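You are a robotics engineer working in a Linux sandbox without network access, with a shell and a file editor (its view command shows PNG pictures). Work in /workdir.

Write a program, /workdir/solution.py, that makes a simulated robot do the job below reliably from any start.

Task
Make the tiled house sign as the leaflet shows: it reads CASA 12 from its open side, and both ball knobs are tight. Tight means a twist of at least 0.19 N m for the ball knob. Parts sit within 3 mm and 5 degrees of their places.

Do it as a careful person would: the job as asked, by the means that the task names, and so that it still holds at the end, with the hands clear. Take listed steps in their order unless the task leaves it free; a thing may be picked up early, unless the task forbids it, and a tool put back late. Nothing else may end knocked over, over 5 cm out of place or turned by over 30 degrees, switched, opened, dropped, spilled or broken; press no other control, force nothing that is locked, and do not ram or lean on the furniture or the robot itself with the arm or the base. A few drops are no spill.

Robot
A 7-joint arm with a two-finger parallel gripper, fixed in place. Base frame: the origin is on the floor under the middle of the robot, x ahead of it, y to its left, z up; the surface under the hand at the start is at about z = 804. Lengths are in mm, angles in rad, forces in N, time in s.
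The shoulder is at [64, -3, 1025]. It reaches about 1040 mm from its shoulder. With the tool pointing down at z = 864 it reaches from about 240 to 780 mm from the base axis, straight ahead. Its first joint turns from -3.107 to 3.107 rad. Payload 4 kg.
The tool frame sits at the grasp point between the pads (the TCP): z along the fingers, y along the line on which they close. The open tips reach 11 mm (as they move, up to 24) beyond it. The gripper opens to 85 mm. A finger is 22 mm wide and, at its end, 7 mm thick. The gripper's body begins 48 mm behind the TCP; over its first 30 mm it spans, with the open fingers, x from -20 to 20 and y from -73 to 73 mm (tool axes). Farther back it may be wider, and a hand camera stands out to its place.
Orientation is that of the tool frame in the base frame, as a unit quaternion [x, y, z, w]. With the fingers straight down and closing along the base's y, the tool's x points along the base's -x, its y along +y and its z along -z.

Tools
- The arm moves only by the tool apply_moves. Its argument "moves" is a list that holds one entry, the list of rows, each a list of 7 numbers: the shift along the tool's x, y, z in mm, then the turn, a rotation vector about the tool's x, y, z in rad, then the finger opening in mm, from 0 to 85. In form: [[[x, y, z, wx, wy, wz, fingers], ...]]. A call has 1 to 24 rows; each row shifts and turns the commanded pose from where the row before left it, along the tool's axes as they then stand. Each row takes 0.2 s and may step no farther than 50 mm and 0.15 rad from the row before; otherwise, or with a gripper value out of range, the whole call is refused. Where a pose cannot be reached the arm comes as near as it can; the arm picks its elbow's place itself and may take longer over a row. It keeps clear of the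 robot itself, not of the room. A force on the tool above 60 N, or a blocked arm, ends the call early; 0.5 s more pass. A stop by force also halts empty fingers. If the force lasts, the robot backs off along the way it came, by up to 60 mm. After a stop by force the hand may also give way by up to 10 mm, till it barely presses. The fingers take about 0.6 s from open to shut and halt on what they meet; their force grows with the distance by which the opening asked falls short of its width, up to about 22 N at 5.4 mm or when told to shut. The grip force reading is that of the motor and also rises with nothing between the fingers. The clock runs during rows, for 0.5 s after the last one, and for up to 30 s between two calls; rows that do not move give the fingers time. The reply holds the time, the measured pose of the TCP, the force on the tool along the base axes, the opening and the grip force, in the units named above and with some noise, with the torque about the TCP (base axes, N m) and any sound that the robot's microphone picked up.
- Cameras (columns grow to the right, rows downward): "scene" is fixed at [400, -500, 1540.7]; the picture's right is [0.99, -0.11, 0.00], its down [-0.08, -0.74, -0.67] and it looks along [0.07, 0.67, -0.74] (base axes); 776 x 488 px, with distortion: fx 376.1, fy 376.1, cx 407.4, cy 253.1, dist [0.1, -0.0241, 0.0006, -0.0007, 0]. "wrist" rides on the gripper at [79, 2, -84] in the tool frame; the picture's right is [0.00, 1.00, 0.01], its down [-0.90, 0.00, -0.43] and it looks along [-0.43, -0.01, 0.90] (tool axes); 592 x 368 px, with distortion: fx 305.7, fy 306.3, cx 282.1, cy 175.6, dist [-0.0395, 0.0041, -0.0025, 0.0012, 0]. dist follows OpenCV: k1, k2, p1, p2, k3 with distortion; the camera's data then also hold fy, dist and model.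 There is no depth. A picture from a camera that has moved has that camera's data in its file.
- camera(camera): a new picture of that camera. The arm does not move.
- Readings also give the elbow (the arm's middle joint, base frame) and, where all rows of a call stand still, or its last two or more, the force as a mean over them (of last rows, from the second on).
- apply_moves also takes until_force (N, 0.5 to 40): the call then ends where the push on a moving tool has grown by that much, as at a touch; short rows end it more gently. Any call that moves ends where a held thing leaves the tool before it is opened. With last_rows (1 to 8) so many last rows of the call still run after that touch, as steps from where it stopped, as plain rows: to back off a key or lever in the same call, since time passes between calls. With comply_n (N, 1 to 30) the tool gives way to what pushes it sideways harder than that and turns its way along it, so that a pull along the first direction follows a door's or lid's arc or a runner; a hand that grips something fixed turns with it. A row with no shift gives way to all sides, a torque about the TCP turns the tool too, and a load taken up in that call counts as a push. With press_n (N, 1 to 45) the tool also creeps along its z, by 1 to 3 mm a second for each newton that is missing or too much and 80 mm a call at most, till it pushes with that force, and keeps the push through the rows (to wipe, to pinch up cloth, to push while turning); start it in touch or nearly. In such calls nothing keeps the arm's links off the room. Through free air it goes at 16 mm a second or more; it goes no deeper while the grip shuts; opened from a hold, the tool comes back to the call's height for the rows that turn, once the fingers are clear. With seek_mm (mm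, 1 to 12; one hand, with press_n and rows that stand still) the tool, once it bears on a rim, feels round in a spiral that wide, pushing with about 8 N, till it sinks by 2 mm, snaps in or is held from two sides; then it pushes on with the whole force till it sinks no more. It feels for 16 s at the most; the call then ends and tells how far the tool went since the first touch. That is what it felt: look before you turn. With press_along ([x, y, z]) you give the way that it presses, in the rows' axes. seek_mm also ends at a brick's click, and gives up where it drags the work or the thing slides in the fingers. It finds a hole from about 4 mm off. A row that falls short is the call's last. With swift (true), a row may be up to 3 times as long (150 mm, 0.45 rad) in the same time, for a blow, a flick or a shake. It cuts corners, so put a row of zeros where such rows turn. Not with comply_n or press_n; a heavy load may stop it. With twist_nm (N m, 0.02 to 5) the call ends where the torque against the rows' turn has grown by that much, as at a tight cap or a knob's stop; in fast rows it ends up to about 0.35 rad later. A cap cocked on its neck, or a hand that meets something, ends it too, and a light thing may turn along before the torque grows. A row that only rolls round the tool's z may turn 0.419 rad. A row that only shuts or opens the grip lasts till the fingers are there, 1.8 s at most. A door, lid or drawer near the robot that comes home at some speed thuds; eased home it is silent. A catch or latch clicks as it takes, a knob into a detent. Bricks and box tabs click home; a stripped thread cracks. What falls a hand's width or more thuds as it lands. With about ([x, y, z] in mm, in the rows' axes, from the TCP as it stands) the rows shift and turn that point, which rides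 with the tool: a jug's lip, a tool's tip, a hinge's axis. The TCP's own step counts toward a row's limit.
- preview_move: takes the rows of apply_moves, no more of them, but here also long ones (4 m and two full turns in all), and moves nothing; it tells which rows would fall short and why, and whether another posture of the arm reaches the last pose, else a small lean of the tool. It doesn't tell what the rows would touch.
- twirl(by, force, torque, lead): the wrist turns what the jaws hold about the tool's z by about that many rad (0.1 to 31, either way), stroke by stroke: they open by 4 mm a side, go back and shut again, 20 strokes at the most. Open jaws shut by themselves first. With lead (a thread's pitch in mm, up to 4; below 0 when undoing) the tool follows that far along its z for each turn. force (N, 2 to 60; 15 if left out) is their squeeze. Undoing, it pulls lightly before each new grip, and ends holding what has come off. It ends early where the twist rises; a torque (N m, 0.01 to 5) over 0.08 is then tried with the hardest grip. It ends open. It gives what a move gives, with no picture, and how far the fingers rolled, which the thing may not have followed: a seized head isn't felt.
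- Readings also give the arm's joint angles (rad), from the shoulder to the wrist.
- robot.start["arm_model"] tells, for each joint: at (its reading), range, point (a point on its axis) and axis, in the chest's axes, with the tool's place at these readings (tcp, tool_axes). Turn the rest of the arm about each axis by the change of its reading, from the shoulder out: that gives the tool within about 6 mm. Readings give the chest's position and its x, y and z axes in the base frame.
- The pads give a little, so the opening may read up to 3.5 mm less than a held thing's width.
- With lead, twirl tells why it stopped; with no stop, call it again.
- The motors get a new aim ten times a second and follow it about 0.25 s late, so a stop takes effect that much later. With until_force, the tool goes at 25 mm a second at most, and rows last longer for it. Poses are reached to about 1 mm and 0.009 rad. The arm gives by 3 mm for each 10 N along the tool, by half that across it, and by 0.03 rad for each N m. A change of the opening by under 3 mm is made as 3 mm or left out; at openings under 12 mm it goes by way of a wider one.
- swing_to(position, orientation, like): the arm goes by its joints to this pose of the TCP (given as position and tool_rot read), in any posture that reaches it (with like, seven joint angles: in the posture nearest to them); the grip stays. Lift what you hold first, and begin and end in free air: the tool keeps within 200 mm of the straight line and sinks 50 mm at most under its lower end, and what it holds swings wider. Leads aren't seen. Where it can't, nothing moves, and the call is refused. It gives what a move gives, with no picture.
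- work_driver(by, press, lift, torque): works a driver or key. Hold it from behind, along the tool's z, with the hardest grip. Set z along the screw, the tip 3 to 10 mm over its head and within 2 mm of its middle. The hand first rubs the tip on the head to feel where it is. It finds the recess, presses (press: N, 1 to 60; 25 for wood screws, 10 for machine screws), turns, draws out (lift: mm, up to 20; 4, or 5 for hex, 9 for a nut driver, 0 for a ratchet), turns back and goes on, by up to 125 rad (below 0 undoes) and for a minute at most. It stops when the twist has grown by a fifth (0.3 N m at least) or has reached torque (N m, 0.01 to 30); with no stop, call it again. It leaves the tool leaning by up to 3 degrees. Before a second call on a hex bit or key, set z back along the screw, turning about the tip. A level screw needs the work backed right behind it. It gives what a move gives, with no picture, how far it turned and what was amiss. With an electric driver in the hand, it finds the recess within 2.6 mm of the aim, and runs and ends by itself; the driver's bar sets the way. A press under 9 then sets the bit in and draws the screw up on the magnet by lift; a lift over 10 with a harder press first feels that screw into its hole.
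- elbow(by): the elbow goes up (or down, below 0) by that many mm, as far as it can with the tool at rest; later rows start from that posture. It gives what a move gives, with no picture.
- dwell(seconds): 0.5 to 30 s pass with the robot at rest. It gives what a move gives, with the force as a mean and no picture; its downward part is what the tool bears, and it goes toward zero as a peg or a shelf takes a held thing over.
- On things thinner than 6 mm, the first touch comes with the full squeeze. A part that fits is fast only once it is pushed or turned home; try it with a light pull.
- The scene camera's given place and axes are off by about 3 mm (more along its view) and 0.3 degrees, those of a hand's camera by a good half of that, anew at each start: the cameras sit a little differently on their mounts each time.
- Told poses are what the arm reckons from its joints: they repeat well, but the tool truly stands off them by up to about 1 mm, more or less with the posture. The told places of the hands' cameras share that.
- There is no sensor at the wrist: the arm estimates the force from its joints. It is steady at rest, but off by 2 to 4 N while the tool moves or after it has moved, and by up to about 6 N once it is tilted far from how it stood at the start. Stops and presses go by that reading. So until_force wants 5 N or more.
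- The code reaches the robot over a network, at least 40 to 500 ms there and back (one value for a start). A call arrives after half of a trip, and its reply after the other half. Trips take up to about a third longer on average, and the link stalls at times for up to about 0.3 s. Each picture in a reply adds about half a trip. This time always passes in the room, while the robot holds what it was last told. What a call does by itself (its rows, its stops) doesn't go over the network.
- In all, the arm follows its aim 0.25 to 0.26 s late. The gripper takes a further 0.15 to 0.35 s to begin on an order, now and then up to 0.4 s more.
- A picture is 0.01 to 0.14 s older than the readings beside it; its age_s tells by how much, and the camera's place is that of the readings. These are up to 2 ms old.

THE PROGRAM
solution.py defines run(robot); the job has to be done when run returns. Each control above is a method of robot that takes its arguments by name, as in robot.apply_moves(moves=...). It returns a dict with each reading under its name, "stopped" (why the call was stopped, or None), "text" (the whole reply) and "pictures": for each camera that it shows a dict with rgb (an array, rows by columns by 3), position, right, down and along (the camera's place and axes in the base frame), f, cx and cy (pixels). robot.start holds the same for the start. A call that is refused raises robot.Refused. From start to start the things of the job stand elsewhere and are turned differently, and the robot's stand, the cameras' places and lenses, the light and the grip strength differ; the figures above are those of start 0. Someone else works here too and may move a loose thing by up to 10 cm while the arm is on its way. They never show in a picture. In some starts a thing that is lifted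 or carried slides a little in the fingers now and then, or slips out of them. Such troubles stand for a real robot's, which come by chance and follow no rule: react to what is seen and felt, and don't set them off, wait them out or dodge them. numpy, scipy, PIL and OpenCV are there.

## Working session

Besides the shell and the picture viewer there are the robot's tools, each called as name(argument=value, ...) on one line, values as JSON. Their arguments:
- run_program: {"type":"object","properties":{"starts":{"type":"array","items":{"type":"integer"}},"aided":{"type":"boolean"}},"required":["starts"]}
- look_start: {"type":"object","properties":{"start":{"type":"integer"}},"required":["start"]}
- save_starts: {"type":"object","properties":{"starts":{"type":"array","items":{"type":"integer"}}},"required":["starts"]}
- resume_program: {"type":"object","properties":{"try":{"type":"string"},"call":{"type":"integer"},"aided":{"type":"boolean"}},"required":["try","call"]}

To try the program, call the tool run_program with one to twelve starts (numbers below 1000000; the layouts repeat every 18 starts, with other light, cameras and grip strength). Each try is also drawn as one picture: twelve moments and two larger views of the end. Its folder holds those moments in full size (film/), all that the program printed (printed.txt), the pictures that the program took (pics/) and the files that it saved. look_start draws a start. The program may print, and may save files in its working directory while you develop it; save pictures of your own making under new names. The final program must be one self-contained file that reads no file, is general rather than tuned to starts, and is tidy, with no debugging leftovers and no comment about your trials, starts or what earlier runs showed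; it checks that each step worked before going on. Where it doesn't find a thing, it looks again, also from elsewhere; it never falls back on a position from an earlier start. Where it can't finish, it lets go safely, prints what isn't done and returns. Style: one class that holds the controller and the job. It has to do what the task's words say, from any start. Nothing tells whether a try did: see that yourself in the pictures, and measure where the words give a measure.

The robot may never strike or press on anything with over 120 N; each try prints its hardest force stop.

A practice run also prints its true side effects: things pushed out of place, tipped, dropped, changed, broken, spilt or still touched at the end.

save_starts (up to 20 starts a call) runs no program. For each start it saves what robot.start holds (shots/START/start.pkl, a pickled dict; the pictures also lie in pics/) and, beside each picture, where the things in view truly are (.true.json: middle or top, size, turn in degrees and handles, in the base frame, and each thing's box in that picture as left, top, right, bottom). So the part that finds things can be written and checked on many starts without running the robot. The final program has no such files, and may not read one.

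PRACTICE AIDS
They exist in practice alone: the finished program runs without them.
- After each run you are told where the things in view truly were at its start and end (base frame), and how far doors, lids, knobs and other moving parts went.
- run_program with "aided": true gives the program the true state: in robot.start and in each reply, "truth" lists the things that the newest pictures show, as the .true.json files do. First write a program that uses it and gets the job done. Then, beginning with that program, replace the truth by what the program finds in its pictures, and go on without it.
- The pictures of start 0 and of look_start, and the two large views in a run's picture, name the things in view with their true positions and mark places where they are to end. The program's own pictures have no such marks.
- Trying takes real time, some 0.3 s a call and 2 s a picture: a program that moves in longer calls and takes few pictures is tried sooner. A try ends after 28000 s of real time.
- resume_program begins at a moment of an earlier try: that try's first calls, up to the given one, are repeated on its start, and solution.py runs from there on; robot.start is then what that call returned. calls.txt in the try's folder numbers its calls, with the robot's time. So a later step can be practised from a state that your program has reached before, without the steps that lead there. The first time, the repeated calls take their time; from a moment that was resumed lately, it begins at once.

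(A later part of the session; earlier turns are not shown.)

```bash
cd /workdir && cat src/2_shapes.py
```

```text
# ------------------------------------------------------------------------------ shapes
# A shape is a set of edge samples and a set of solids.  An edge sample is a row of point,
# tangent, the normals of the two faces that meet there, and a radius for round bodies.
# A solid is a row of centre, half sizes, the rounding of its plan and its rounding all over.

NONE = np.zeros(3)


def edge(start, end, step, first=NONE, second=NONE, radius=0.0):
    start, end = np.asarray(start, float), np.asarray(end, float)
    count = max(2, round(min(norm(end - start), 4 * norm(end - start) ** 0.6) / step))
    points = start + np.outer((np.arange(count) + 0.75) / (count + 0.5), end - start)
    tangent = unit(end - start) if np.array_equal(first, second) else np.cross(first, second)
    return [[*point, *tangent, *first, *second, radius] for point in points]


def box(low, high, step=5.0):
    centre, half = np.add(low, high) / 2, np.abs(np.subtract(high, low)) / 2
    edges = []
    for axis, one, other in itertools.product(range(3), (-1, 1), (-1, 1)):
        along, first, second = np.roll(np.eye(3), -axis, 0) * [[1], [one], [other]]
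        middle = centre + half * (first + second)
        edges += edge(middle - half * along, middle + half * along, step, first, second)
    return edges, [[*centre, *half, 0, 0]]


def wire(points, radius, step=4.0):
    return [row for start, end in zip(points, points[1:]) for side in (-1, 1)
            for row in edge(start, end, step, radius=side * radius)], []


def rim(centre, radius, face, count=10):
    """The edge of a round face; a radius below 0 makes it the edge of a hole."""
    spokes = rot(np.outer(np.arange(count) * 2 * np.pi / count, EZ)) @ EX
    return [[*(centre + radius * out), *np.cross(face, out), *face, *out, 0] for out in spokes], []


def cylinder(x, low, high, radius):
    foot, top = np.array([x, 0, low]), np.array([x, 0, high])
    edges = wire([foot, top], radius)[0] + rim(foot, radius, -EZ)[0] + rim(top, radius, EZ)[0]
    return edges, [[x, 0, (low + high) / 2, 0, 0, (high - low) / 2, radius, 0]]


def ball(centre, radius):
    heights, angles = np.linspace(-0.98, 0.98, 36), 2.4 * np.arange(36)
    tangents = np.c_[np.sqrt(1 - heights ** 2)[:, None] * np.c_[np.cos(angles), np.sin(angles)], heights]
    return [[*centre, *way, *NONE, *NONE, radius] for way in tangents], [[*centre, *NONE, 0, radius]]


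def shape(*pieces, **traits):
    edges, solids = (np.array(sum(rows, [])) for rows in zip(*pieces))
    reach = solids[:, 3:6] + solids[:, 6:7] * [1, 1, 0] + solids[:, 7:]
    corners = solids[:, None, :3] + reach[:, None] * combos(*[(-1, 1)] * 3).T
    low, high = corners.min((0, 1)), corners.max((0, 1))
    return Record(edges=edges, solids=solids, corners=corners, half=(high - low) / 2,
                  **{"middle": (low + high) / 2, "colour": None, **traits})


def middle_of(part):
    return apply(part.at, part.shape.middle)


def distance(body, points):
    """How far points, given in a shape's axes, lie outside of it."""
    least = np.inf
    for *centre, x, y, z, plan, over in body.solids:
        out = np.abs(points - centre) - [x, y, z]
        side = norm(np.maximum(out[..., :2], 0)) + np.minimum(out[..., :2].max(-1), 0) - plan
        outside = np.hypot(np.maximum(side, 0), np.maximum(out[..., 2], 0))
        least = np.minimum(least, outside + np.minimum(np.maximum(side, out[..., 2]), 0) - over)
    return least


def lowest(body, at):
    """The height of a shape's lowest point, leaving out the ends of a long one."""
    up, edges = at[..., 2, :3], body.edges[np.abs(body.edges[:, 0]) < 50]
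    bulge = np.abs(edges[:, 12]) * np.sqrt(np.maximum(1 - (up @ edges[:, 3:6].T) ** 2, 0))
    return at[..., 2, 3] + (up @ edges[:, :3].T - bulge).min(-1)


def hand_shape(gap):
    """The fingers, the gripper's body, the wrist and the camera, in the tool's axes."""
    tip, inner = tip_reach(gap), gap / 2
    steps = [(11, 7.5, 0, 38), (8, 13.5, 7, 45), (18, 16, 40, 60), (14, 31, 46, 60)]
    fingers = [box((-x, side * inner, tip - far), (x, side * (inner + y), tip - near), 99)
               for x, y, near, far in steps for side in (-1, 1)]
    wide = max(inner + 32, 62)
    return shape(*fingers, box((-20, -wide, -95), (20, wide, tip - 60), 99),
                 box((-38, -45, -140), (38, 45, -62), 99), box((-48, -48, -330), (48, 48, -140), 99),
                 box((30, -30, -135), (112, 30, -72), 99))


def clearance(hand, tools, things):
    """The least distance between the hand, at any of some poses, and some things."""
    least = np.inf
    for thing in things:
        relative = inverse(tools) @ thing.at
        edges = thing.shape.edges
        least = min(least, (distance(hand, apply(relative, edges[:, :3])) - np.abs(edges[:, 12])).min(),
                    distance(thing.shape, apply(inverse(relative), hand.corners.reshape(-1, 3))).min())
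    return least


def grasps(part, hold, floor):
    """Tool poses all round a hold's closing line that cover the hold and stay above a floor."""
    point, closing, width, firm = hold
    fingers = unit(np.cross(closing, np.cross(closing, EZ))) if closing[2] < 0.9 else EY
    base = part.at[:3, :3] @ np.column_stack([np.cross(closing, fingers), closing, fingers])
    swing, flip = np.radians(combos(np.arange(0, 360, 5), (0, 180)))
    axes = base @ rot(np.outer(swing, EY)) @ rot(np.outer(flip, EZ))
    axes = axes[axes[:, 2, 2] < -0.25]
    point, tip = apply(part.at, point), tip_reach(width)
    tools = pose(point - axes[:, :, 2] * (tip - (14 if firm else 6)), axes)
    bottom = apply(tools, hand_shape(width).corners.reshape(-1, 3))[..., 2].min(1)
    upward = EZ - axes[:, 2:, 1] * axes[:, :, 1]
    tools = shifted(tools, upward * (np.maximum(floor + 1 - bottom, 0) / (upward[:, 2] + 1e-6))[:, None])
    on_pad = apply(inverse(tools), point)
    return tools[(np.abs(on_pad[:, 0]) < 9.5) & (on_pad[:, 2] < tip - 1)]


SLOT_PITCH, SLOT_FLOOR, SLOT_MOUTH = 39.0, 6.0, 52.5
STUD_X, STUD_SHOULDER, STUD_TOP = 196.0, 88.0, 100.0
TILE_HEIGHT, PILLAR_HEIGHT, RAIL_THICKNESS = 75.0, 76.5, 5.0
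BALL_HEIGHT, BALL_RADIUS = 25.5, 13.0
RACK_HEIGHT = 8.0

DIVIDERS = SLOT_PITCH * (np.arange(10) - 4.5)
SCROLL = np.array([(100, 0, 6), (75, 0, 8), (53, 0, 15), (37, 0, 32), (27, 0, 39), (18, 0, 39),
                   (10, 0, 33), (6.5, 0, 24), (9, 0, 16), (15, 0, 12.5), (24, 0, 14), (28, 0, 22)])

SPOKES = rot(np.outer(np.radians(np.arange(0, 180, 10)), EZ)) @ EX

# Each part's origin is the middle of its underside; the open side and the glaze face -y.
#   tint: weights of log red, green and blue that rise from the surroundings to the part
#   keyed: the axes whose direction tells poses apart    least: the lowest score of a true match
#   density: guesses per square mm in a search           tips: degrees about x at which it can rest
#   turns: how many headings are alike                   mouth: the height at which it enters
#   holds: point, closing line and width of each grip, and whether it serves for fitting the part
FRAME = shape(box((-212, -28, 0), (212, 28, SLOT_FLOOR), 3),
              (box((-176.3, 4.5, SLOT_FLOOR), (176.3, 7.5, SLOT_MOUTH), 6)[0],
               box((-179, -6.5, 0), (179, 7.5, 50))[1]),
              *[(edge((x + side * 0.75, -3, 51), (x + side * 0.75, 3, 51), 2, EZ, side * EX), [])
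                for x in DIVIDERS for side in (-1, 1)],
              *[cylinder(x, SLOT_FLOOR, STUD_TOP - 0.5, 3) for x in (-STUD_X, STUD_X)],
              tint=(-1, 0, 0), keyed=(1, 0, 0), least=0.2, density=0.05, rests=[[0]])
RAIL = shape(box((-208, -10, 0), (208, 10, RAIL_THICKNESS), 2.5),
             wire(SCROLL, 1.75), wire(SCROLL * [-1, 1, 1], 1.75),
             ([], box((-40, -0.4, 5), (40, 0.4, 40))[1]),
             *[rim((x, 0, RAIL_THICKNESS), -3.75, EZ) for x in (-STUD_X, STUD_X)],
             tint=(-1, 0, 0), keyed=(1, 0, 1), least=0.25, density=0.2, rests=[[0, 0, 95, -95]],
             turns=2, mouth=STUD_TOP,
             holds=[((0, 0, 2.5), EY, 20, True), *[((x, 9, 2.5), EZ, 5, False) for x in (-130, 130)]])
PILLAR = shape(cylinder(0, 0, PILLAR_HEIGHT, 9), rim((0, 0, PILLAR_HEIGHT), -3.75, EZ),
               tint=(-1, 0, 1), keyed=(0, 0, 1), least=0.18, density=0.05, rests=[[0], [90, 90, 75]],
               turns=24, mouth=STUD_TOP, holds=[((0, 0, 62), way, 18, True) for way in SPOKES])
KNOB = shape(cylinder(0, 0, 15, 8), ball((0, 0, BALL_HEIGHT), BALL_RADIUS),
             tint=(0.5, 0.5, -1.3), keyed=(0, 0, 1), least=0.28, density=0.06, rests=[[0, 80, 90]],
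             turns=24, mouth=STUD_TOP, middle=BALL_HEIGHT * EZ,
             holds=[((0, 0, BALL_HEIGHT), unit(way + rise * EZ), 26, rise == 0)
                    for way in SPOKES for rise in (-0.35, 0, 0.35)] + [((0, 0, 19.25), EZ, 38.5, False)])
TILE = shape(box((-17.5, -3.5, 0), (17.5, 3.5, TILE_HEIGHT), 3),
             (edge((-16, -3.5, 71.3), (16, -3.5, 71.3), 3.5, -EY, -EY), []),
             *[(edge((17.5 * x, -1.5, z), (17.5 * x, 1.5, z), 0.75, x * EX, face), [])
               for x in (-1, 1) for z, face in ((0, -EZ), (TILE_HEIGHT, EZ))],
             tint=(0, 0, 0), keyed=(1, 0, 1), least=0.6, density=1.2,
             rests=[[0], [-90, -90, -105, -75, -55, -30], [90, 90, 105, 75, 55, 30]], turns=1, mouth=SLOT_MOUTH,
             holds=[((0, 0, 67), EY, 7, True), *[((0, 0, z), EX, 35, False) for z in (58, 42)]])
TILE_ENDS = pose([NONE, TILE_HEIGHT * EZ], rot([NONE, np.pi * EY]))
LEAFLET = shape(box((-200, 0, 0), (200, 30, 320), 8))

# The upper four fifths of each glazed face, in cells of 2.5 mm.
DESIGNS = ["lemon", "flower", "C", "A", "S", "1", "2"]
INKS = {".": (1, 1, 1), "#": (0.36, 0.39, 0.62), "+": (0.66, 0.68, 0.8),
        "o": (0.95, 0.8, 0.35), "*": (0.72, 0.33, 0.25), "%": (0.5, 0.62, 0.45)}
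GLAZE = np.log([[INKS[cell] for cell in row] for row in """
############## ############## ############## ############## ############## ############## ##############
++++++++++++++ ++++++++++++++ ++++++++++++++ ++++++++++++++ ++++++++++++++ ++++++++++++++ ++++++++++++++
.ooo..oo..ooo. .ooo..oo..ooo. .ooo..oo..ooo. .ooo..oo..ooo. .ooo..oo..ooo. .ooo..oo..ooo. .ooo..oo..ooo.
.oo...oo...oo. .oo...oo...oo. .oo...oo...oo. .oo...oo...oo. .oo...oo...oo. .oo...oo...oo. .oo...oo...oo.
.............. .............. .............. .............. .............. .............. ..............
.............. .............. .............. .............. .............. .............. ..............
.............. .............. ......+++..... ......+....... ......++...... .............. .....++.......
..%%%%........ .............. ....+##+++#+.. ......##...... ...++++++#+... ......+#...... ..+##+###+....
..%%%%%....... .............. ...+##+...++.. .....+##+..... ..+##+..++#... .....+##...... ..+#+..+###...
........%%%%.. .............. ...##+.....+.. .....+##+..... ..+#+....+#... ....+###...... ..+#....###+..
........%%%... ......oo...... ..+##......+.. .....++#+..... ..##+.....+... .....+##...... ..++....+##+..
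.............. .....o**o..... ..+##......... .....++##..... ..###......... .....+##...... ........+##+..
.....oooo..... ...********... ..##+......... ....++.##..... ..+###++...... .....+##...... ........###+..
....oooooo.... ...***oo***... ..##+......... ....++.##+.... ..+#####++.... .....+##...... ........###...
...ooooooo.... ...**oooo**... ..##+......... ....+..+#+.... ...+######+... .....+##...... .......+##+...
...oooooooo... ...**ooo***... ..##+......... ....+..+##.... ....++#####+.. .....+##...... ......+##+....
...oooooooo... ...***oo***... ..##+......... ....#++###.... .......+###+.. .....+##...... ......##+.....
...oooooooo... ...********... ..###......... ...+++++##+... .........###.. .....+##...... .....##+......
....oooooo.... .....o**o..... ..+##......+.. ...++...##+... ..+......+##.. .....+##+..... ....+#+.......
....oooooo.... ......oo...... ...##+.....+.. ...+....+#+... ..+......+#+.. .....+##...... ...+#+........
......oo...... .............. ...+##....++.. ...+....+##... ..#+.....+#+.. .....+##+..... ..+##+++++++..
...%%%........ .............. ....+##+++++.. ..+#....+##+.. ..+#+++++#+... .....+##+..... ..##########..
..%%%%........ .............. .....++++++... ..+#+...+##+.. ..++++++++.... ....+####+.... ..+########+..
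....%......... .............. .............. ..++.......... .............. ....++++++.... ..............
""".split()]).reshape(24, len(DESIGNS), 14, 3).transpose(1, 0, 2, 3)
GLAZE_POINTS = combos(73.75 - 2.5 * np.arange(24), [-3.5], 2.5 * np.arange(14) - 16.25)[::-1].T

SHAPES = {"frame": FRAME, "rail": RAIL, "pillar": PILLAR, "knob": KNOB, **dict.fromkeys(DESIGNS, TILE)}

SIGN = ["lemon", "C", "A", "S", "A", "flower", "1", "2", "lemon"]
RAIL_SEAT = SLOT_FLOOR + PILLAR_HEIGHT
STEPS = ([(design, (SLOT_PITCH * (k - 4), 0, SLOT_FLOOR)) for k, design in enumerate(SIGN)]
         + [("pillar", (x, 0, SLOT_FLOOR)) for x in (STUD_X, -STUD_X)]
         + [("rail", (0, 0, RAIL_SEAT))]
         + [("knob", (x, 0, RAIL_SEAT + RAIL_THICKNESS)) for x in (-STUD_X, STUD_X)])
```

```bash
cd /workdir && cat src/3_vision.py
```

```text
# ------------------------------------------------------------------------------ vision


def camera_pose(picture):
    axes = np.transpose([picture["right"], picture["down"], picture["along"]])
    return pose(picture["position"], Rotation.from_matrix(axes).as_matrix())


def make_view(picture, tool, gap, mount):
    """A wrist picture without its distortion, with the pixels that the fingers leave free."""
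    lens = np.array([[picture["f"], 0, picture["cx"]], [0, picture["fy"], picture["cy"]], [0, 0, 1]])
    rows, columns = picture["rgb"].shape[:2]
    source = cv2.initUndistortRectifyMap(lens, np.array(picture["dist"], float), None, lens,
                                         (columns, rows), cv2.CV_32FC1)
    rgb = cv2.remap(np.float32(picture["rgb"]), *source, cv2.INTER_CUBIC, None, cv2.BORDER_REPLICATE)
    rgb = cv2.GaussianBlur(rgb.clip(0, 255), (0, 0), 0.6)
    view = Record(rgb=rgb, soft=cv2.GaussianBlur(np.log(rgb + 12), (0, 0), 1.0), lens=lens,
                  at=camera_pose(picture) @ mount)
    free = cv2.remap(np.ones((rows, columns), np.uint8), *source, cv2.INTER_NEAREST)
    for corners in hand_shape(gap).corners[:8]:
        outline = cv2.convexHull(np.int32(np.round(project(view, apply(tool, corners)))))
        cv2.fillConvexPoly(free, outline, 0)
    view.free = np.float32(cv2.erode(free, np.ones((5, 5)), borderValue=0))
    return view


def project(view, points):
    seen = (points - view.at[:3, 3]) @ (view.at[:3, :3] @ view.lens.T)
    return seen[..., :2] / np.maximum(seen[..., 2:], 1.0)


def sample(image, pixels):
    """An image's values at pixels, and zeros outside of it."""
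    flat = np.float32(pixels).reshape(-1, 2)
    grid = np.pad(flat, ((0, 1024 - len(flat) % 1024), (0, 0))).reshape(-1, 1024, 2)
    values = cv2.remap(image, grid, None, cv2.INTER_LINEAR).reshape(-1, *image.shape[2:])
    return values[:len(flat)].reshape(pixels.shape[:-1] + image.shape[2:])


def outline(edges, at, view):
    """Where a view shows edge samples, the way across each, and on which side the outside is."""
    eye = np.einsum("...ji,...j->...i", at[..., :3, :3], view.at[:3, 3] - at[..., :3, 3])
    rays = edges[:, :3] - eye[..., None, :]
    across, radius = unit(np.cross(edges[:, 3:6], rays)), edges[:, 12]
    first, second = (np.sign((rays * edges[:, k:k + 3]).sum(-1)) for k in (6, 9))
    bulge = radius * (1 + 0.5 * (radius / norm(rays)) ** 2)
    return Record(points=apply(at, edges[:, :3] + bulge[..., None] * across),
                  across=across @ np.swapaxes(at[..., :3, :3], -1, -2),
                  side=np.sign(radius) + (first - second) / 2, facing=np.minimum(first, second) <= 0)


def hidden(view, points, parts, onward=False):
    """Which points have a part between them and the camera (or, with onward, behind them)."""
    rays = unit(view.at[:3, 3] - points) * (-1 if onward else 1)
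    steps = np.r_[0:12:1.5, 12:160:4.0]
    covered = np.zeros(len(points), bool)
    for part in parts:
        start, way = apply(inverse(part.at), points), rays @ part.at[:3, :3]
        near = ~covered & (norm(np.cross(part.shape.middle - start, way)) < norm(part.shape.half))
        trail = start[near, None] + steps[:, None] * way[near, None]
        covered[near] = (distance(part.shape, trail) < -0.5).any(1)
    return covered


def find_edges(part, view, others, span):
    """Looks across each visible edge sample of a part for steps in colour, up to span pixels off."""
    line = outline(part.shape.edges, part.at, view)
    keep = line.facing & (sample(view.free, project(view, line.points)) > 0.99)
    keep[keep] = ~hidden(view, line.points[keep], [part, *others])
    points, across, side = line.points[keep], line.across[keep], line.side[keep]
    side[hidden(view, points + side[:, None] * across, [part], onward=True)] = 0
    pixels = project(view, points)
    way = project(view, points + across) - pixels
    offsets = np.arange(-span - 2, span + 3.0)
    probe = pixels[:, None] + offsets[:, None] * unit(way)[:, None]
    colours = sample(view.rgb, probe)
    step = norm(colours[:, 2:] - colours[:, :-2])
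    before, here, after = step[:, :-2], step[:, 1:-1], step[:, 2:]
    peak = (here > before) & (here >= after) & (sample(view.free, probe)[:, 2:-2] > 0.99)
    change = np.log(colours[:, 3:-1] + 20) - np.log(colours[:, 1:-3] + 20)
    tinge = side[:, None] * (change @ part.shape.tint)
    strength = peak * np.tanh(np.maximum(norm(change), -tinge) / 0.25) ** 2 * np.where(tinge > 0.02, 0.1, 1)
    place = offsets[2:-2] + peak * 0.5 * (after - before) / np.maximum(2 * here - before - after, 1e-3)
    return Record(points=points, slope=across * norm(way)[:, None], side=side,
                  place=place, strength=strength)


def edge_equations(found, origin, axes):
    """How each edge moves in the picture as a body shifts along and turns about the given axes."""
    return np.c_[found.slope @ axes, np.cross(found.points - origin, found.slope) @ axes]


def solve_edges(equations, found, leeway, sofar, blurs):
    """The motion that best lays edges on their steps in colour, and how well each then lies."""
    place, strength = np.vstack([f.place for f in found]), np.vstack([f.strength for f in found])
    motion = np.zeros(len(leeway))
    for blur in blurs:
        miss = place - (equations @ motion)[:, None]
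        weight = strength * np.exp(-0.5 * (miss / blur) ** 2)
        weight /= weight.sum(1, keepdims=True) + 0.12
        trust = 0.25 / blur ** 2
        normal = trust * (equations.T * weight.sum(1)) @ equations + np.diag(leeway ** -2.0)
        motion = np.linalg.solve(normal, trust * equations.T @ (weight * place).sum(1)
                                 - sofar / leeway ** 2)
    return motion, weight.sum(1)


def moved(at, motion, origin, axes):
    turn = rot(axes @ motion[3:])
    return pose(origin + axes @ motion[:3] + turn @ (at[:3, 3] - origin), turn @ at[:3, :3])


def fit(part, views, others, leeway, about=None, spans=(7, 4, 3), sofar=(0,) * 6):
    """Moves a part onto its edges in the views and returns the share of its outline that is seen.

    The leeway is the likely shift and turn in the axes of the pose about, the part's own if left out.
    """
    about = part.at if about is None else about
    leeway, sofar = np.array(leeway, float), np.array(sofar, float)
    for span in spans:
        found = [find_edges(part, view, others, span) for view in views]
        origin, axes = apply(about, sofar[:3]), about[:3, :3]
        equations = np.vstack([edge_equations(f, origin, axes) for f in found])
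        motion, held = solve_edges(equations, found, leeway, sofar, np.geomspace(span / 2, span / 5, 6))
        part.at, sofar = moved(part.at, motion, origin, axes), sofar + motion
    outer = np.concatenate([f.side for f in found]) != 0
    return held[outer].sum() / max(outer.sum(), 10)


def calibrate(parts, leeways, views):
    """Fits all parts together with the camera's seat on the hand, and returns the seat's correction."""
    leeway = np.concatenate([*leeways, [2.0] * 3, [0.003] * 3])
    sofar, mount = np.zeros(len(leeway)), np.eye(4)
    for span in (6, 4, 3, 3):
        found, blocks = [], []
        for (k, part), view in itertools.product(enumerate(parts), views):
            found.append(find_edges(part, view, parts[:k] + parts[k + 1:], span))
            blocks.append(np.zeros((len(found[-1].points), len(leeway))))
            blocks[-1][:, 6 * k:6 * k + 6] = edge_equations(found[-1], part.at[:3, 3], part.at[:3, :3])
            blocks[-1][:, -6:] = -edge_equations(found[-1], view.at[:3, 3], view.at[:3, :3])
        motion, _ = solve_edges(np.vstack(blocks), found, leeway, sofar,
                                np.geomspace(span / 2, span / 4, 6))
        sofar += motion
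        steps = pose(motion.reshape(-1, 6)[:, :3], rot(motion.reshape(-1, 6)[:, 3:]))
        for thing, step in [*zip(parts, steps), *[(view, steps[-1]) for view in views]]:
            thing.at = thing.at @ step
        mount = mount @ steps[-1]
    return mount


def tile_back(tiles, views):
    """The shape of a tile that lies face down, known by the colour of the standing tiles' bare tops."""
    tops = np.reshape([apply(tile.at, combos((-10, 0, 10), [0], [TILE_HEIGHT]).T) for tile in tiles], (-1, 3))
    colours = np.vstack([sample(view.soft, pixels)[sample(view.free, pixels) > 0.99] for view in views
                         for pixels in [project(view, tops[norm(tops - view.at[:3, 3]) < 400])]])
    return Record(**{**vars(TILE), "colour": np.median(colours, 0) if len(colours) else NONE,
                     "tint": (5, -5.5, 0.5), "least": 0.35, "density": 0.25})


def tinted(body, view):
    """An image that is high where a view has the part's colour."""
    if body.colour is None:
        return view.soft @ np.float32(body.tint)
    red, green, blue = np.moveaxis(view.soft - np.float32(body.colour), -1, 0)
    return np.exp(-((red - green) / 0.05) ** 2 - ((blue - green) / 0.12) ** 2 - (green / 0.6) ** 2)


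def contrast(body, poses, views, width, stride):
    """How well each pose's outline has the part's colour inside it and another one outside."""
    total, count = 0.0, 0.0
    edges = body.edges[np.random.default_rng(0).permutation(len(body.edges))[::stride]]
    for view in views:
        middle = apply(inverse(view.at), apply(poses, body.middle))
        shown = (np.abs(middle[:, :2]) < middle[:, 2:] * [1, 0.6] + body.half.max()).all(1)
        line = outline(edges, poses[shown], view)
        which, place = np.nonzero(line.side)
        points = line.points[which, place]
        outward = line.across[which, place] * line.side[which, place, None] * width
        image = np.dstack([tinted(body, view), view.free])
        inner, outer = (sample(image, project(view, points + way)) for way in (-outward, outward))
        weight = (inner[:, 1] * outer[:, 1] > 0.99) * 300 / norm(points - view.at[:3, 3])
        which = np.flatnonzero(shown)[which]
        total += np.bincount(which, weight * np.tanh((inner[:, 0] - outer[:, 0]) / 0.35), len(poses))
        count += np.bincount(which, weight, len(poses))
    return total / (count + 0.15 * len(edges))


def crosswise_edges(view):
    """An image of how sharply the colour steps from row to row."""
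    step = norm(np.gradient(ndimage.gaussian_filter1d(view.soft, 1.5, axis=1), axis=0))
    ridge = np.maximum(step - ndimage.gaussian_filter1d(step, 4, axis=0), 0)
    return ridge / (ndimage.maximum_filter1d(ridge, 7, axis=0) + 0.02)


def likeness(poses, views, stride=1):
    """How much the face of a tile at each pose looks like each design, in its two best views."""
    points = GLAZE_POINTS.reshape(24, 14, 3)[::stride, stride // 2::stride].reshape(-1, 3)
    blur = 0.3 * stride + 0.25
    designs = ndimage.gaussian_filter(GLAZE, (0, 1.3 * blur, blur, 0))[:, ::stride, stride // 2::stride]
    shading = np.linalg.qr(np.kron(np.vander(points[:, 2], 2), np.eye(3)))[0].astype(np.float32)

    def pattern(colours):
        colours = np.float32(colours).reshape(len(colours), len(shading))
        colours = colours - colours @ shading @ shading.T
        return colours / np.sqrt((colours ** 2).sum(1, keepdims=True) + 0.04 ** 2 * len(shading))

    scores = np.zeros((2, len(poses), len(DESIGNS)), np.float32)
    for view in views:
        middle = apply(poses, TILE.middle)
        shown = (unit(middle - view.at[:3, 3]) * poses[:, :3, 1]).sum(1) > 0.2
        shown &= sample(view.free, project(view, middle)) > 0.5
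        cameras = np.float32(view.lens @ inverse(view.at)[:3] @ poses[shown])
        seen = np.float32(np.c_[points, np.ones(len(points))]) @ np.swapaxes(cameras, 1, 2)
        score = pattern(sample(view.soft, seen[..., :2] / seen[..., 2:])) @ pattern(designs).T
        scores[:, shown] = np.sort([*scores[:, shown], score], axis=0)[1:]
    return scores[1] + 0.4 * np.maximum(scores[0] - 0.4, 0)


def resting_poses(body, area, levels, tips, count, rng):
    """Batches of random poses of a part that rests in an area, tipped by one of some angles about its x."""
    upsets = rot(np.outer(np.radians(tips), EX))
    depths = upsets[:, 2] @ body.middle - lowest(body, pose(axes=upsets))
    for left in range(count, 0, -20000):
        size = min(left, 20000)
        choice = rng.integers(len(tips), size=size)
        axes = rot(np.outer(rng.uniform(-np.pi, np.pi, size), EZ)) @ upsets[choice]
        middles = np.c_[rng.uniform(*area, (size, 2)), rng.choice(levels, size) + depths[choice]]
        yield pose(middles - axes @ body.middle, axes)


def best_apart(body, poses, scores, count):
    """The best-scoring poses that differ from each other."""
    marks = apply(poses, body.middle + np.diag(body.half) * body.keyed) * [1, 1, 2]
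    tree = cKDTree(marks.reshape(-1, 9))
    chosen, left = [], np.ones(len(poses), bool)
    for k in np.argsort(-scores):
        if left[k] and len(chosen) < count:
            chosen.append(k)
            left[tree.query_ball_point(tree.data[k], 12, p=np.inf)] = False
    return chosen


def rate(body, poses, views, spread):
    """How well a part matches the views at poses that may be off by the spread."""
    if len(poses) > 5000:
        return np.concatenate([rate(body, half, views, spread) for half in np.array_split(poses, 2)])
    if body is TILE:
        return likeness(poses, views, 2 if spread > 2.5 else 1).max(1)
    stride = max(1, len(body.edges) // (50 if spread > 2.5 else 200))
    return contrast(body, poses, views, max(1.25 * spread, 1.2), stride)


def shaken(body, poses, spreads, lean, guesses, views, rng):
    """Poses changed at random; some go along a line of sight to the height of another guess."""
    noise = rng.normal(size=(len(poses), 6)) * spreads[:, None]
    axes, arms = poses[:, :3, :3], np.hypot(np.roll(body.half, 1), np.roll(body.half, 2))
    shift = np.einsum("nij,nj->ni", axes, noise[:, :3] * (1 + body.half / 50))
    middles = apply(poses, body.middle) + shift * [1, 1, 0.5 if lean else 0]
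    axes = rot(np.einsum("nij,nj->ni", axes, noise[:, 3:] / arms) * [lean, lean, 1]) @ axes
    if body is KNOB:
        axes[2::3] = rng.choice(guesses, len(axes[2::3]))[:, :3, :3]
    jumpers = middles[1::4]
    rays = jumpers[:, None] - [view.at[:3, 3] for view in views]
    rays = rays[np.arange(len(rays)), (norm(rays) * rng.uniform(1, 2, rays.shape[:2])).argmin(1)]
    heights = apply(rng.choice(guesses, len(rays)), body.middle)[:, 2:]
    jumpers += rays * (heights - jumpers[:, 2:]) / rays[:, 2:]
    return pose(middles - axes @ body.middle, axes)


def search(body, batches, views, known, rng, lean, count):
    """Refines rough guesses at an unknown part's pose by keeping and shaking the best of them."""
    poses = guesses = np.vstack([batch[np.argsort(-rate(body, batch, views, 4))[:800]] for batch in batches])
    for spread, kept, copies in ((4, 3000, 16), (3.5, 800, 24), (3, 250, 40), (2.5, 3 * count, 60),
                                 (2, count, 60), (1.5, count, 60), (1, count, 60), (0.7, count, 60), (0, count, 1)):
        scores = rate(body, poses, views, spread)
        for other in known:
            scores -= distance(other.shape, apply(inverse(other.at) @ poses, body.middle)) < 2
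        best = best_apart(body, poses, scores, kept)
        if not spread:
            return poses[best], scores[best]
        spreads = np.tile(np.linspace(0, 1.3 * spread, copies), len(best))
        poses = shaken(body, np.repeat(poses[best], copies, axis=0), spreads, lean, guesses, views, rng)


def overlaps(part, others):
    """Whether a part would share its room with another one."""
    main = part.shape.solids[0]
    core = apply(part.at, main[:3] + np.outer([-0.6, 0, 0.6], main[3:6] * (main[3:6] > 12)))
    return any(distance(other.shape, apply(inverse(other.at), core)).min() < 1
               or other.shape is part.shape and norm(middle_of(other) - middle_of(part)) < 22
               for other in others)


def refit(part, views, others, lean, spans):
    """Fits a part that rests on something; with no lean it keeps its height and stays upright."""
    turn = 4 / norm(part.shape.half)
    leeway = [3, 3, 3 if lean else 0.4, 0.001 + 0.1 * lean, 0.001 + 0.1 * lean, turn]
    return fit(part, views, others, leeway, pose(middle_of(part)), spans)


def sightings(part, views, others):
    """In how many views a part's middle shows, with none of some others in the same line of sight."""
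    middle = middle_of(part)[None]
    return sum(sample(view.free, project(view, middle))[0] > 0.5
               and not any(hidden(view, middle, others, onward)[0] for onward in (False, True))
               for view in views)


def detect(body, kind, guesses, levels, views, known, rng, lean, count):
    """The matches of one shape that two or more views show near the guesses, the surest first."""
    loose, found = [other for other in known if hasattr(other.shape, "holds")], []
    for at, score in zip(*search(body, guesses, views, known, rng, lean, count)):
        part = Record(shape=body, at=at, home=None, misses=[], named=body.colour is None, tight=False)
        if score > body.least and sightings(part, views, []) > 1 and not overlaps(part, known):
            support = refit(part, views, known, lean, (3, 3) if body is TILE else (6, 4, 3))
            part.surety = score - body.least + support - 0.15 * max(2 - sightings(part, views, loose), 0)
            part.kind = DESIGNS[likeness(at[None], views).argmax()] if body is TILE else kind
            part.shape = SHAPES[kind]
            if part.surety > 0.63 + 0.12 * lean and np.abs(lowest(body, part.at) - 3 - levels).min() < 9:
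                found.append(part)
    return sorted(found, key=lambda part: -part.surety)


def fit_in_hand(part, views, pinch, rng):
    """Moves a held part onto its pictures.

    The pose of the pinch has its y along the closing line and its z upward.  The edges along that
    line tell how the part has sunk and pivoted between the pads; the others place it sideways.
    """
    views = [Record(**{**vars(view), "at": views[-1].at}) for view in views]
    line = outline(part.shape.edges, part.at, views[0])
    edges = part.shape.edges[line.facing & (np.abs(line.across @ pinch[:3, 1]) < 0.65)
                             & ~hidden(views[0], line.points, [part])]
    image = np.mean([crosswise_edges(view) for view in views], 0)
    slips = np.outer(np.r_[0, rng.uniform(-25, 9, 7999)], np.eye(6)[2])
    for spread in (6, 1.5, 0.5, 0.25):
        noise = rng.normal(size=slips.shape) * [1, 0, 1, 0, 0.03, 0]
        slips += noise * spread * (np.arange(len(slips)) % 40 / 40)[:, None] ** 2
        poses = pinch @ pose(slips[:, :3], rot(slips[:, 3:])) @ inverse(pinch) @ part.at
        points = outline(edges, poses, views[0]).points
        x, z, pivot = slips[:, ::2].T
        doubt = np.log1p(np.c_[x, np.maximum(z, 0) / 2, z / 2, pivot / 0.03] ** 2) @ [0.06, 0.03, 0.02, 0.06]
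        best = np.argsort(doubt - sample(image, project(views[0], points)).sum(1) / (len(edges) + 1))[:200]
        slips = np.repeat(slips[best], 40, axis=0)
    part.at = poses[best[0]]
    return fit(part, views, [], [0.02, 0.3, 0.02, 0.01, 0.0003, 0.004], pinch, (4, 3))


def roughness(points, views):
    """How strong the edges are at points on a surface, in the middling one of the views that show them."""
    amounts = []
    for view in views:
        grey = view.soft.mean(2)
        image = np.dstack([cv2.morphologyEx(grey, cv2.MORPH_GRADIENT, np.ones((5, 5))), view.free])
        amount, free = np.moveaxis(sample(image, project(view, points)), -1, 0)
        amounts.append(np.ma.masked_where(free < 0.99, amount))
    return np.ma.median(np.ma.stack(amounts), axis=0).filled(1.0)


def ribbing(at, views):
    """How plainly the side of the frame that a pose calls the open one shows its dividers."""
    along = SLOT_PITCH * (np.arange(8 * 26) / 26 - 4)
    points = apply(at, combos(along, [-6.5], np.arange(24, 46, 3)).T)
    amounts = [0.0]
    for view in views:
        rays = unit(points - view.at[:3, 3]) @ at[:3, :3]
        pixels = project(view, points)
        usable = (sample(view.free, pixels) > 0.99) & (rays[:, 1] > 0.25)
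        slots = sample(view.soft, pixels).reshape(8, 26, -1).mean(2)[usable.reshape(8, -1).all(1)]
        if len(slots) > 1:
            slopes = slots[:, 2:] - slots[:, :-2]
            amounts.append(np.sqrt(max(np.median((slopes[1:] * slopes[:-1]).mean(1)), 0)))
    return max(amounts)
```

```bash
cd /workdir && sed -n 1,345p src/4_builder.py
```

```text
# ----------------------------------------------------------------------------- the job

TOUCH = 6.0          # N that count as a touch
TIGHT = 0.19         # N m that a knob has to bear
WRIST_GIVE = 0.03    # rad for each N m
THREAD_PITCH = 1.0
BENCH_GUESS = 802.0
TOURS = [(0, 0), (70, 100), (-60, 50)]     # how far outward and how much closer each look round goes


def stands(part):
    """Whether a part stands upright on a flat foot, so that one view fixes its pose."""
    return part.kind not in ("knob", "rail") and tilt_of(part.at) < 0.05 and not part.misses


class SignBuilder:
    """Finds the parts and builds the sign in the leaflet's order.  Setbacks raise RuntimeError."""

    def __init__(self, robot):
        self.robot = robot
        self.rng = np.random.default_rng(0)
        self.arm = measure_arm(robot.start)
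        self.note(robot.start)
        self.camera = inverse(self.tool) @ camera_pose(robot.start["pictures"]["wrist"])
        self.mount = np.eye(4)
        self.opening = 85.0
        self.bench = BENCH_GUESS
        self.frame = self.site = self.held = self.tile_back = None
        self.parts, self.scenery, self.views, self.closeups = [], [], [], []

    # Moving

    def note(self, reply):
        self.reply = reply
        self.tool = pose(reply["position"], Rotation.from_quat(reply["tool_rot"]).as_matrix())
        self.joints = np.array(reply["joint angles"])

    def follow(self, path, **limits):
        """Runs through poses that begin with the present one; tells whether it got to the end."""
        steps = inverse(path[:-1]) @ path[1:]
        rows = np.c_[steps[:, :3, 3], rotvec(steps[:, :3, :3]), np.full(len(steps), self.opening)]
        for k in range(0, len(rows), 24):
            self.note(self.robot.apply_moves(moves=[rows[k:k + 24].tolist()], **limits))
            self.check_grip()
            if self.reply["stopped"] or "out of reach" in self.reply["text"]:
                return False
        return True

    def move(self, target, step=45.0, turn=0.145, **limits):
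        return self.follow(path_between(self.tool, target, step, turn), **limits)

    def feel(self, target, step):
        """Goes toward a pose until the hand touches; a stop is tried again, since the force is noisy."""
        for attempt in range(4):
            start = self.tool
            if self.move(target, 1.5 if attempt == 1 else step, until_force=TOUCH):
                return
            if attempt and norm((self.tool - start)[:3, 3]) < 1.5:
                return

    def swing(self, target, like):
        self.note(self.robot.swing_to(
            position=target[:3, 3].tolist(), like=like.tolist(),
            orientation=Rotation.from_matrix(target[:3, :3]).as_quat().tolist()))
        self.check_grip()

    def within_reach(self, tool):
        """A pose with its fingers righted, or leaning outward, just as far as the arm needs."""
        heading, lean = split_turn(tool[:3, :3])
        hinge = unit(np.cross(tool[:3, 3] - self.arm.shoulder, EZ))
        righted, outward = combos(np.linspace(0, 1, 11), np.arange(0, 0.7, 0.02))
        changes = np.outer(outward, hinge) - np.outer(righted, lean)
        tools = pose(tool[:3, 3], rot(lean + changes) @ pointing(np.degrees(heading)))
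        lacking = np.maximum(0.1 - slack(self.arm, tools)[:, :6].min(1), 0)
        return tools[np.argmin(norm(changes) + 20 * lacking)]

    def overhead(self, tool, extra=0.0):
        """A pose raised until the hand and its load pass over everything on the bench."""
        points = hand_shape(self.held.width if self.held else 0).corners.reshape(-1, 3)
        if self.held:
            points = np.vstack([points, apply(self.held.grip, self.held.shape.corners.reshape(-1, 3))])
        tops = [apply(part.at, part.shape.corners)[..., 2].max() for part in self.others(self.held)]
        ceiling = max(tops, default=self.bench + 150) + (28 if self.held else 14) + extra
        return self.within_reach(raised(tool, ceiling - (points @ tool[2, :3]).min()))

    def travel(self, target):
        """Goes up, across and down to a pose, turning the way that the last joint allows."""
        drift = abs(self.joints[2]) if abs(self.joints[2]) > 0.55 else 0.0
        start, end = self.overhead(self.tool, min(25 * drift ** 2, 50)), self.overhead(target)
        if start[2, 3] > self.tool[2, 3] + 3:
            self.move(start, 35.0)
        if drift:
            with suppress(self.robot.Refused):
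                self.swing(start, posture(self.arm, start))
        paths = [path_between(self.tool, end, 45.0, 0.145, laps) for laps in (0, -1, 1)]
        rolls = [np.unwrap([self.joints[6], *posture(self.arm, path)[:, 6]]) for path in paths]
        if not self.follow(paths[np.argmin([np.abs(roll).max() for roll in rolls])]):
            if self.reply["stopped"]:
                raise RuntimeError("the way was blocked")
            self.move(self.overhead(self.tool, 50))
            self.swing(self.overhead(target, 50), posture(self.arm, end))
            self.move(end)
        if not np.allclose(end, target) and not self.move(target, 30.0):
            raise RuntimeError("a pose was not reached")

    def settle(self, target):
        """Closes in on a near pose by the joints, since rows leave very small steps out."""
        self.swing(target, self.joints)

    def pause(self):
        self.note(self.robot.dwell(seconds=0.5))
        self.check_grip()

    def set_fingers(self, opening):
        self.opening = float(np.clip(opening, 0, 85))
        self.follow(np.array([self.tool] * 3))

    def check_grip(self):
        if self.held:
            self.held.at = self.tool @ self.held.grip
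            if self.reply["finger_gap"] < self.held.width - 4:
                self.held = None
                raise RuntimeError("the part slipped out of the fingers")

    def effort(self, tools, origin):
        """A cost of going from some joint angles to tool poses; infinite where they are out of reach."""
        spare = slack(self.arm, tools).min(-1)
        way = np.abs(posture(self.arm, tools) - origin)[..., 4:].sum(-1)
        return np.where(spare > 0, 0.15 * way + 4 * np.maximum(0.3 - spare, 0), np.inf)

    # Looking

    def others(self, part):
        return [other for other in self.parts if other is not part]

    def picture(self):
        self.pause()
        picture = self.robot.camera(camera="wrist")["pictures"]["wrist"]
        gap = self.held.width if self.held else self.reply["finger_gap"]
        return make_view(picture, self.tool, gap, self.mount)

    def look(self, target, eyes, penalties=0.0):
        """Takes a picture of a point from the best of some camera places, or as near to it as it can."""
        eyes = np.atleast_2d(eyes)
        inward = np.arange(0, 240, 20.0 if len(eyes) == 1 else 120.0)
        penalties = (np.zeros(len(eyes)) + penalties + inward[:, None] / 25).ravel()
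        eyes = (eyes + inward[:, None, None] * unit((self.arm.shoulder - eyes) * [1, 1, 0])).reshape(-1, 3)
        axes = pointing(*combos(np.arange(0, 360, 15), np.arange(-40, 21, 10), (-20, 0, 20)))
        if self.held:
            axes = self.tool[None, :3, :3]
        tools = pose(eyes[:, None] - axes @ self.camera[:3, 3], axes)
        seen = np.einsum("...ji,...j->...i", axes @ self.camera[:3, :3], (target - eyes)[:, None])
        off = norm(seen[..., :2] / np.maximum(seen[..., 2:], 1) * [0.7, 1] + [0, 0.1])
        costs = (penalties[:, None] + 8 * off ** 2 + 40 * np.maximum(off - 0.45, 0)
                 + tilt_of(tools) + self.effort(tools, self.joints)
                 + np.maximum(self.bench + 160 - tools[..., 2, 3], 0) / 10)
        hand = hand_shape(85)
        for k in np.argsort(costs, axis=None)[:300]:
            tool = self.overhead(tools.reshape(-1, 4, 4)[k])
            if clearance(hand, tool, self.scenery) > 20:
                if not self.held:
                    self.opening = 85.0
                self.travel(tool)
                return self.picture()
        raise RuntimeError("there is no place to look from")

    def look_at(self, part):
        """Takes close pictures of a part, from places that differ and where little hides it."""
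        if part.shape.half[0] > 100:
            nearer = np.copysign(150, apply(inverse(part.at), self.tool[:3, 3])[0])
            targets = apply(part.at, np.outer([nearer, 0, -nearer], EX))
        else:
            targets = [middle_of(part)] * (1 if stands(part) else 2)
        angle, away = combos(np.radians(np.arange(0, 360, 30)), (60, 95, 125))
        points = apply(part.at, part.shape.edges[::len(part.shape.edges) // 30, :3])
        near, views = [other for other in self.others(part) if other is not self.held], []
        for target in targets:
            eyes = np.c_[target[:2] + away[:, None] * np.c_[np.cos(angle), np.sin(angle)],
                         0 * away + self.bench + 260]
            penalties = np.array([[hidden(Record(at=pose(eye)), points, near, onward).mean()
                                   for onward in (False, True)] for eye in eyes]) @ [4.0, 2.0]
            if part.shape is TILE:
                penalties += 12 * unit(eyes - target) @ part.at[:3, 1]
            if part.shape is PILLAR:
                penalties += 12 * np.abs(unit(eyes - target) @ part.at[:3, 2])
            for view in views:
                penalties += np.maximum(150 - norm(eyes - view.at[:3, 3]), 0) / 40
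            views.append(self.look(target, eyes, penalties))
        return views

    def seek(self, kind, tips, views, centre, reach):
        """The parts of a kind's shape that are not yet known and rest, so tipped, within reach of a point."""
        body = self.tile_back if kind in DESIGNS and tips[0] > 0 else SHAPES[kind]
        if body is FRAME:
            levels, lean = ([0], 0) if self.frame else (np.arange(-15, 16, 3), 0.02)
        elif any(tips) and body is not KNOB:
            levels, lean = [0, 0, 3, 6, 8, 8, 11, 14, 18, 18], 1
        else:
            levels, lean = [0, RACK_HEIGHT, RACK_HEIGHT], 0.5 * any(tips)
            levels += [RAIL_SEAT + RAIL_THICKNESS for part in self.parts if part.shape is RAIL and part.home]
        area, levels = centre[:2] + np.outer([-1, 1], reach), self.bench + np.array(levels)
        number = int(body.density * np.prod(area[1] - area[0]))
        guesses = resting_poses(body, area, levels, tips, number, self.rng)
        count = 6 + 4 * sum(SHAPES[name] is SHAPES[kind] for name, _ in STEPS)
        known = self.others(self.held) + self.scenery
        return detect(body, kind, guesses, levels, views, known, self.rng, lean, count)

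    def find_frame(self):
        """Sweeps over the bench from high up until the frame is seen."""
        axes = pointing(180, -25)
        for ahead in (520, 600, 440):
            for y in sorted(range(-330, 471, 200), reverse=bool(self.tool[1, 3] > 70)):
                self.travel(self.within_reach(pose([ahead, y, 1210] - axes @ self.camera[:3, 3], axes)))
                self.views.append(self.picture())
            for frame in self.seek("frame", [0], self.views, np.array([560, 50]), (300, 450)):
                if frame.at[0, 1] < 0:
                    frame.at = spun(frame.at, 2)[1]
                return frame
        raise RuntimeError("the frame was not found")

    def look_over_site(self, swerve, closer):
        """Pictures both racks from behind and from in front, and the frame's near side."""
        behind, before = 130 - closer, closer - 300
        stops = [((440, behind, 260), (380, -60, 45)), ((290, behind, 260), (330, -60, 45)),
                 ((440, before, 270), (380, -90, 45)), ((290, before, 270), (330, -90, 45)),
                 ((130, -130, 260), (130, 0, 20))]
        first = 1 if apply(inverse(self.site), self.tool[:3, 3])[0] > 0 else -1
        views = []
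        for side, way in ((first, stops), (-first, stops[::-1])):
            for eye, target in way:
                places = np.multiply([target, eye + swerve * EX], [side, 1, 1])
                views.append(self.look(*apply(self.site, places)))
        return views

    def missing(self, body=None):
        """The kinds of the parts that are not known, of one shape or of all."""
        kinds = Counter(kind for kind, _ in STEPS) - Counter(part.kind for part in self.parts)
        return [kind for kind in kinds.elements() if body is None or SHAPES[kind] is body]

    def take_stock(self, views, fallen, centre=None, reach=(280, 640)):
        """Adds the missing parts that the views show, if so asked also those that have fallen over."""
        centre = apply(self.site, (0, -110, 0)) if centre is None else centre
        for body in (PILLAR, KNOB, RAIL, TILE):
            found = [part for tips in body.rests[:3 if fallen else 1] for kind in self.missing(body)[:1]
                     for part in self.seek(kind, tips, views, centre, reach)]
            for part in sorted(found, key=lambda part: -part.surety):
                if part.kind in self.missing() and not overlaps(part, self.parts):
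                    self.parts.append(part)

    def calibrate(self):
        leeways = [[3, 3, 3, 0.001, 0.001, 0.02] if part is self.frame else
                   [2, 2, 0.5, 0.002, 0.002, 0.05] if part.kind not in ("knob", "rail") else
                   [2, 2, 2, 0.05, 0.05, 0.02] for part in self.parts]
        self.mount = self.mount @ calibrate(self.parts, leeways, self.views)
        self.frame.at = pose(self.frame.at[:3, 3], rot(EZ * yaw_of(self.frame.at[:3, 0])))
        self.bench = self.frame.at[2, 3]

    def survey(self):
        """Finds the frame, its open side and the parts."""
        self.views = [make_view(self.robot.start["pictures"]["wrist"], self.tool, 85.0, self.mount)]
        self.frame = self.find_frame()
        self.parts, self.site, self.bench = [self.frame], self.frame.at, self.frame.at[2, 3]
        self.scenery = [Record(shape=LEAFLET, at=self.site @ pose((0, 70, 0), rot(-EX * np.pi / 6)))]
        for tour in TOURS:
            self.views += self.look_over_site(*tour)
            if tour == TOURS[0] and ribbing(self.frame.at, self.views) < 0.04:
                self.frame.at = spun(self.frame.at, 2)[1]
            self.calibrate()
            self.take_stock(self.views[-20:], tour == TOURS[-1])
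            self.tile_back = tile_back([part for part in self.parts if part.shape is TILE], self.views)
            if not self.missing():
                break
        self.calibrate()
        return True

    def still_there(self, part, views):
        """Refits a part in new views; tells whether it is where it was thought to be."""
        trial = Record(shape=part.shape, at=part.at)
        if part.shape is TILE and part.at[2, 1] > 0.3:
            trial.shape = self.tile_back
        lean = 0 if stands(part) or len(views) == 1 else 0.5
        support = refit(trial, views, self.others(part), lean, (6, 4, 3))
        if trial.shape is TILE:
            ways = trial.at @ TILE_ENDS[:1 if part.named else 2]
            scores = likeness(ways, views)
            way, design = np.unravel_index(scores.argmax(), scores.shape)
            trial.at, support = ways[way], support + max(scores.max() - TILE.least, 0)
            alike = (DESIGNS[design] == part.kind if scores.max() > TILE.least
                     else part.named and tilt_of(trial.at) < 0.3)
        else:
            alike = support > 0.62 or rate(trial.shape, trial.at[None], views, 0)[0] > trial.shape.least / 2
        if not alike or support < 0.42 or norm(middle_of(trial) - middle_of(part)) > 12 * min(support, 0.8):
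            return False
        part.at, part.named = trial.at, part.named or trial.shape is TILE
        return True

    def look_round(self, part, angles):
        """Pictures the place where a part was, from farther off."""
        centre = np.append(middle_of(part)[:2], self.bench + 30)
        return [self.look(centre, centre + [170 * np.cos(angle), 170 * np.sin(angle), 270])
                for angle in np.radians(angles)]

    def find(self, part):
        """Tells whether a part is where it was thought to be; if not, looks for it farther and farther round."""
        views = self.closeups = self.look_at(part)
        places = [part.at]
        if norm((middle_of(part) - self.homes(part)[0, :3, 3])[:2]) < 12:
            places.append(self.homes(part)[0])
        for angles in ((), (0, 180), (60, 120, 240, 300)):
            views += self.look_round(part, angles)
            self.parts = self.others(part)
            for part.at in places:
                if self.still_there(part, views):
                    self.parts.append(part)
                    return True
            if angles:
                self.take_stock(views, True, middle_of(part), (160, 160))
                if part.kind not in self.missing():
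                    break
        return False

    def find_frame_again(self):
        """Brings the frame's pose up to date, and with it those of the parts that are in it."""
        frame, before = self.frame, self.frame.at
        riders = [part for part in self.others(self.held) if part.home and self.is_home(part)]
        views = self.look_at(frame)
        if not self.still_there(frame, views):
            views += self.look_round(frame, (120, 240))
            everything = self.parts
            self.parts = [part for part in everything if not any(part is own for own in [frame, *riders])]
            matches = self.seek("frame", [0], views, before[:3, 3], (160, 160))
            self.parts = everything
            if not matches:
                raise RuntimeError("the frame is nowhere to be seen")
            frame.at = matches[0].at
        heading = frame.at[:3, 0] * np.sign(frame.at[:3, 0] @ before[:3, 0])
        frame.at = pose([*frame.at[:2, 3], self.bench], rot(EZ * yaw_of(heading)))
        for rider in riders:
            rider.at = frame.at @ inverse(before) @ rider.at

    def choose(self, kind, home):
        """The part that is to go to a place; the whole bench is searched again if none is known."""
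        for tour in (None, *TOURS):
            if tour:
                self.take_stock(self.look_over_site(*tour), True)
```

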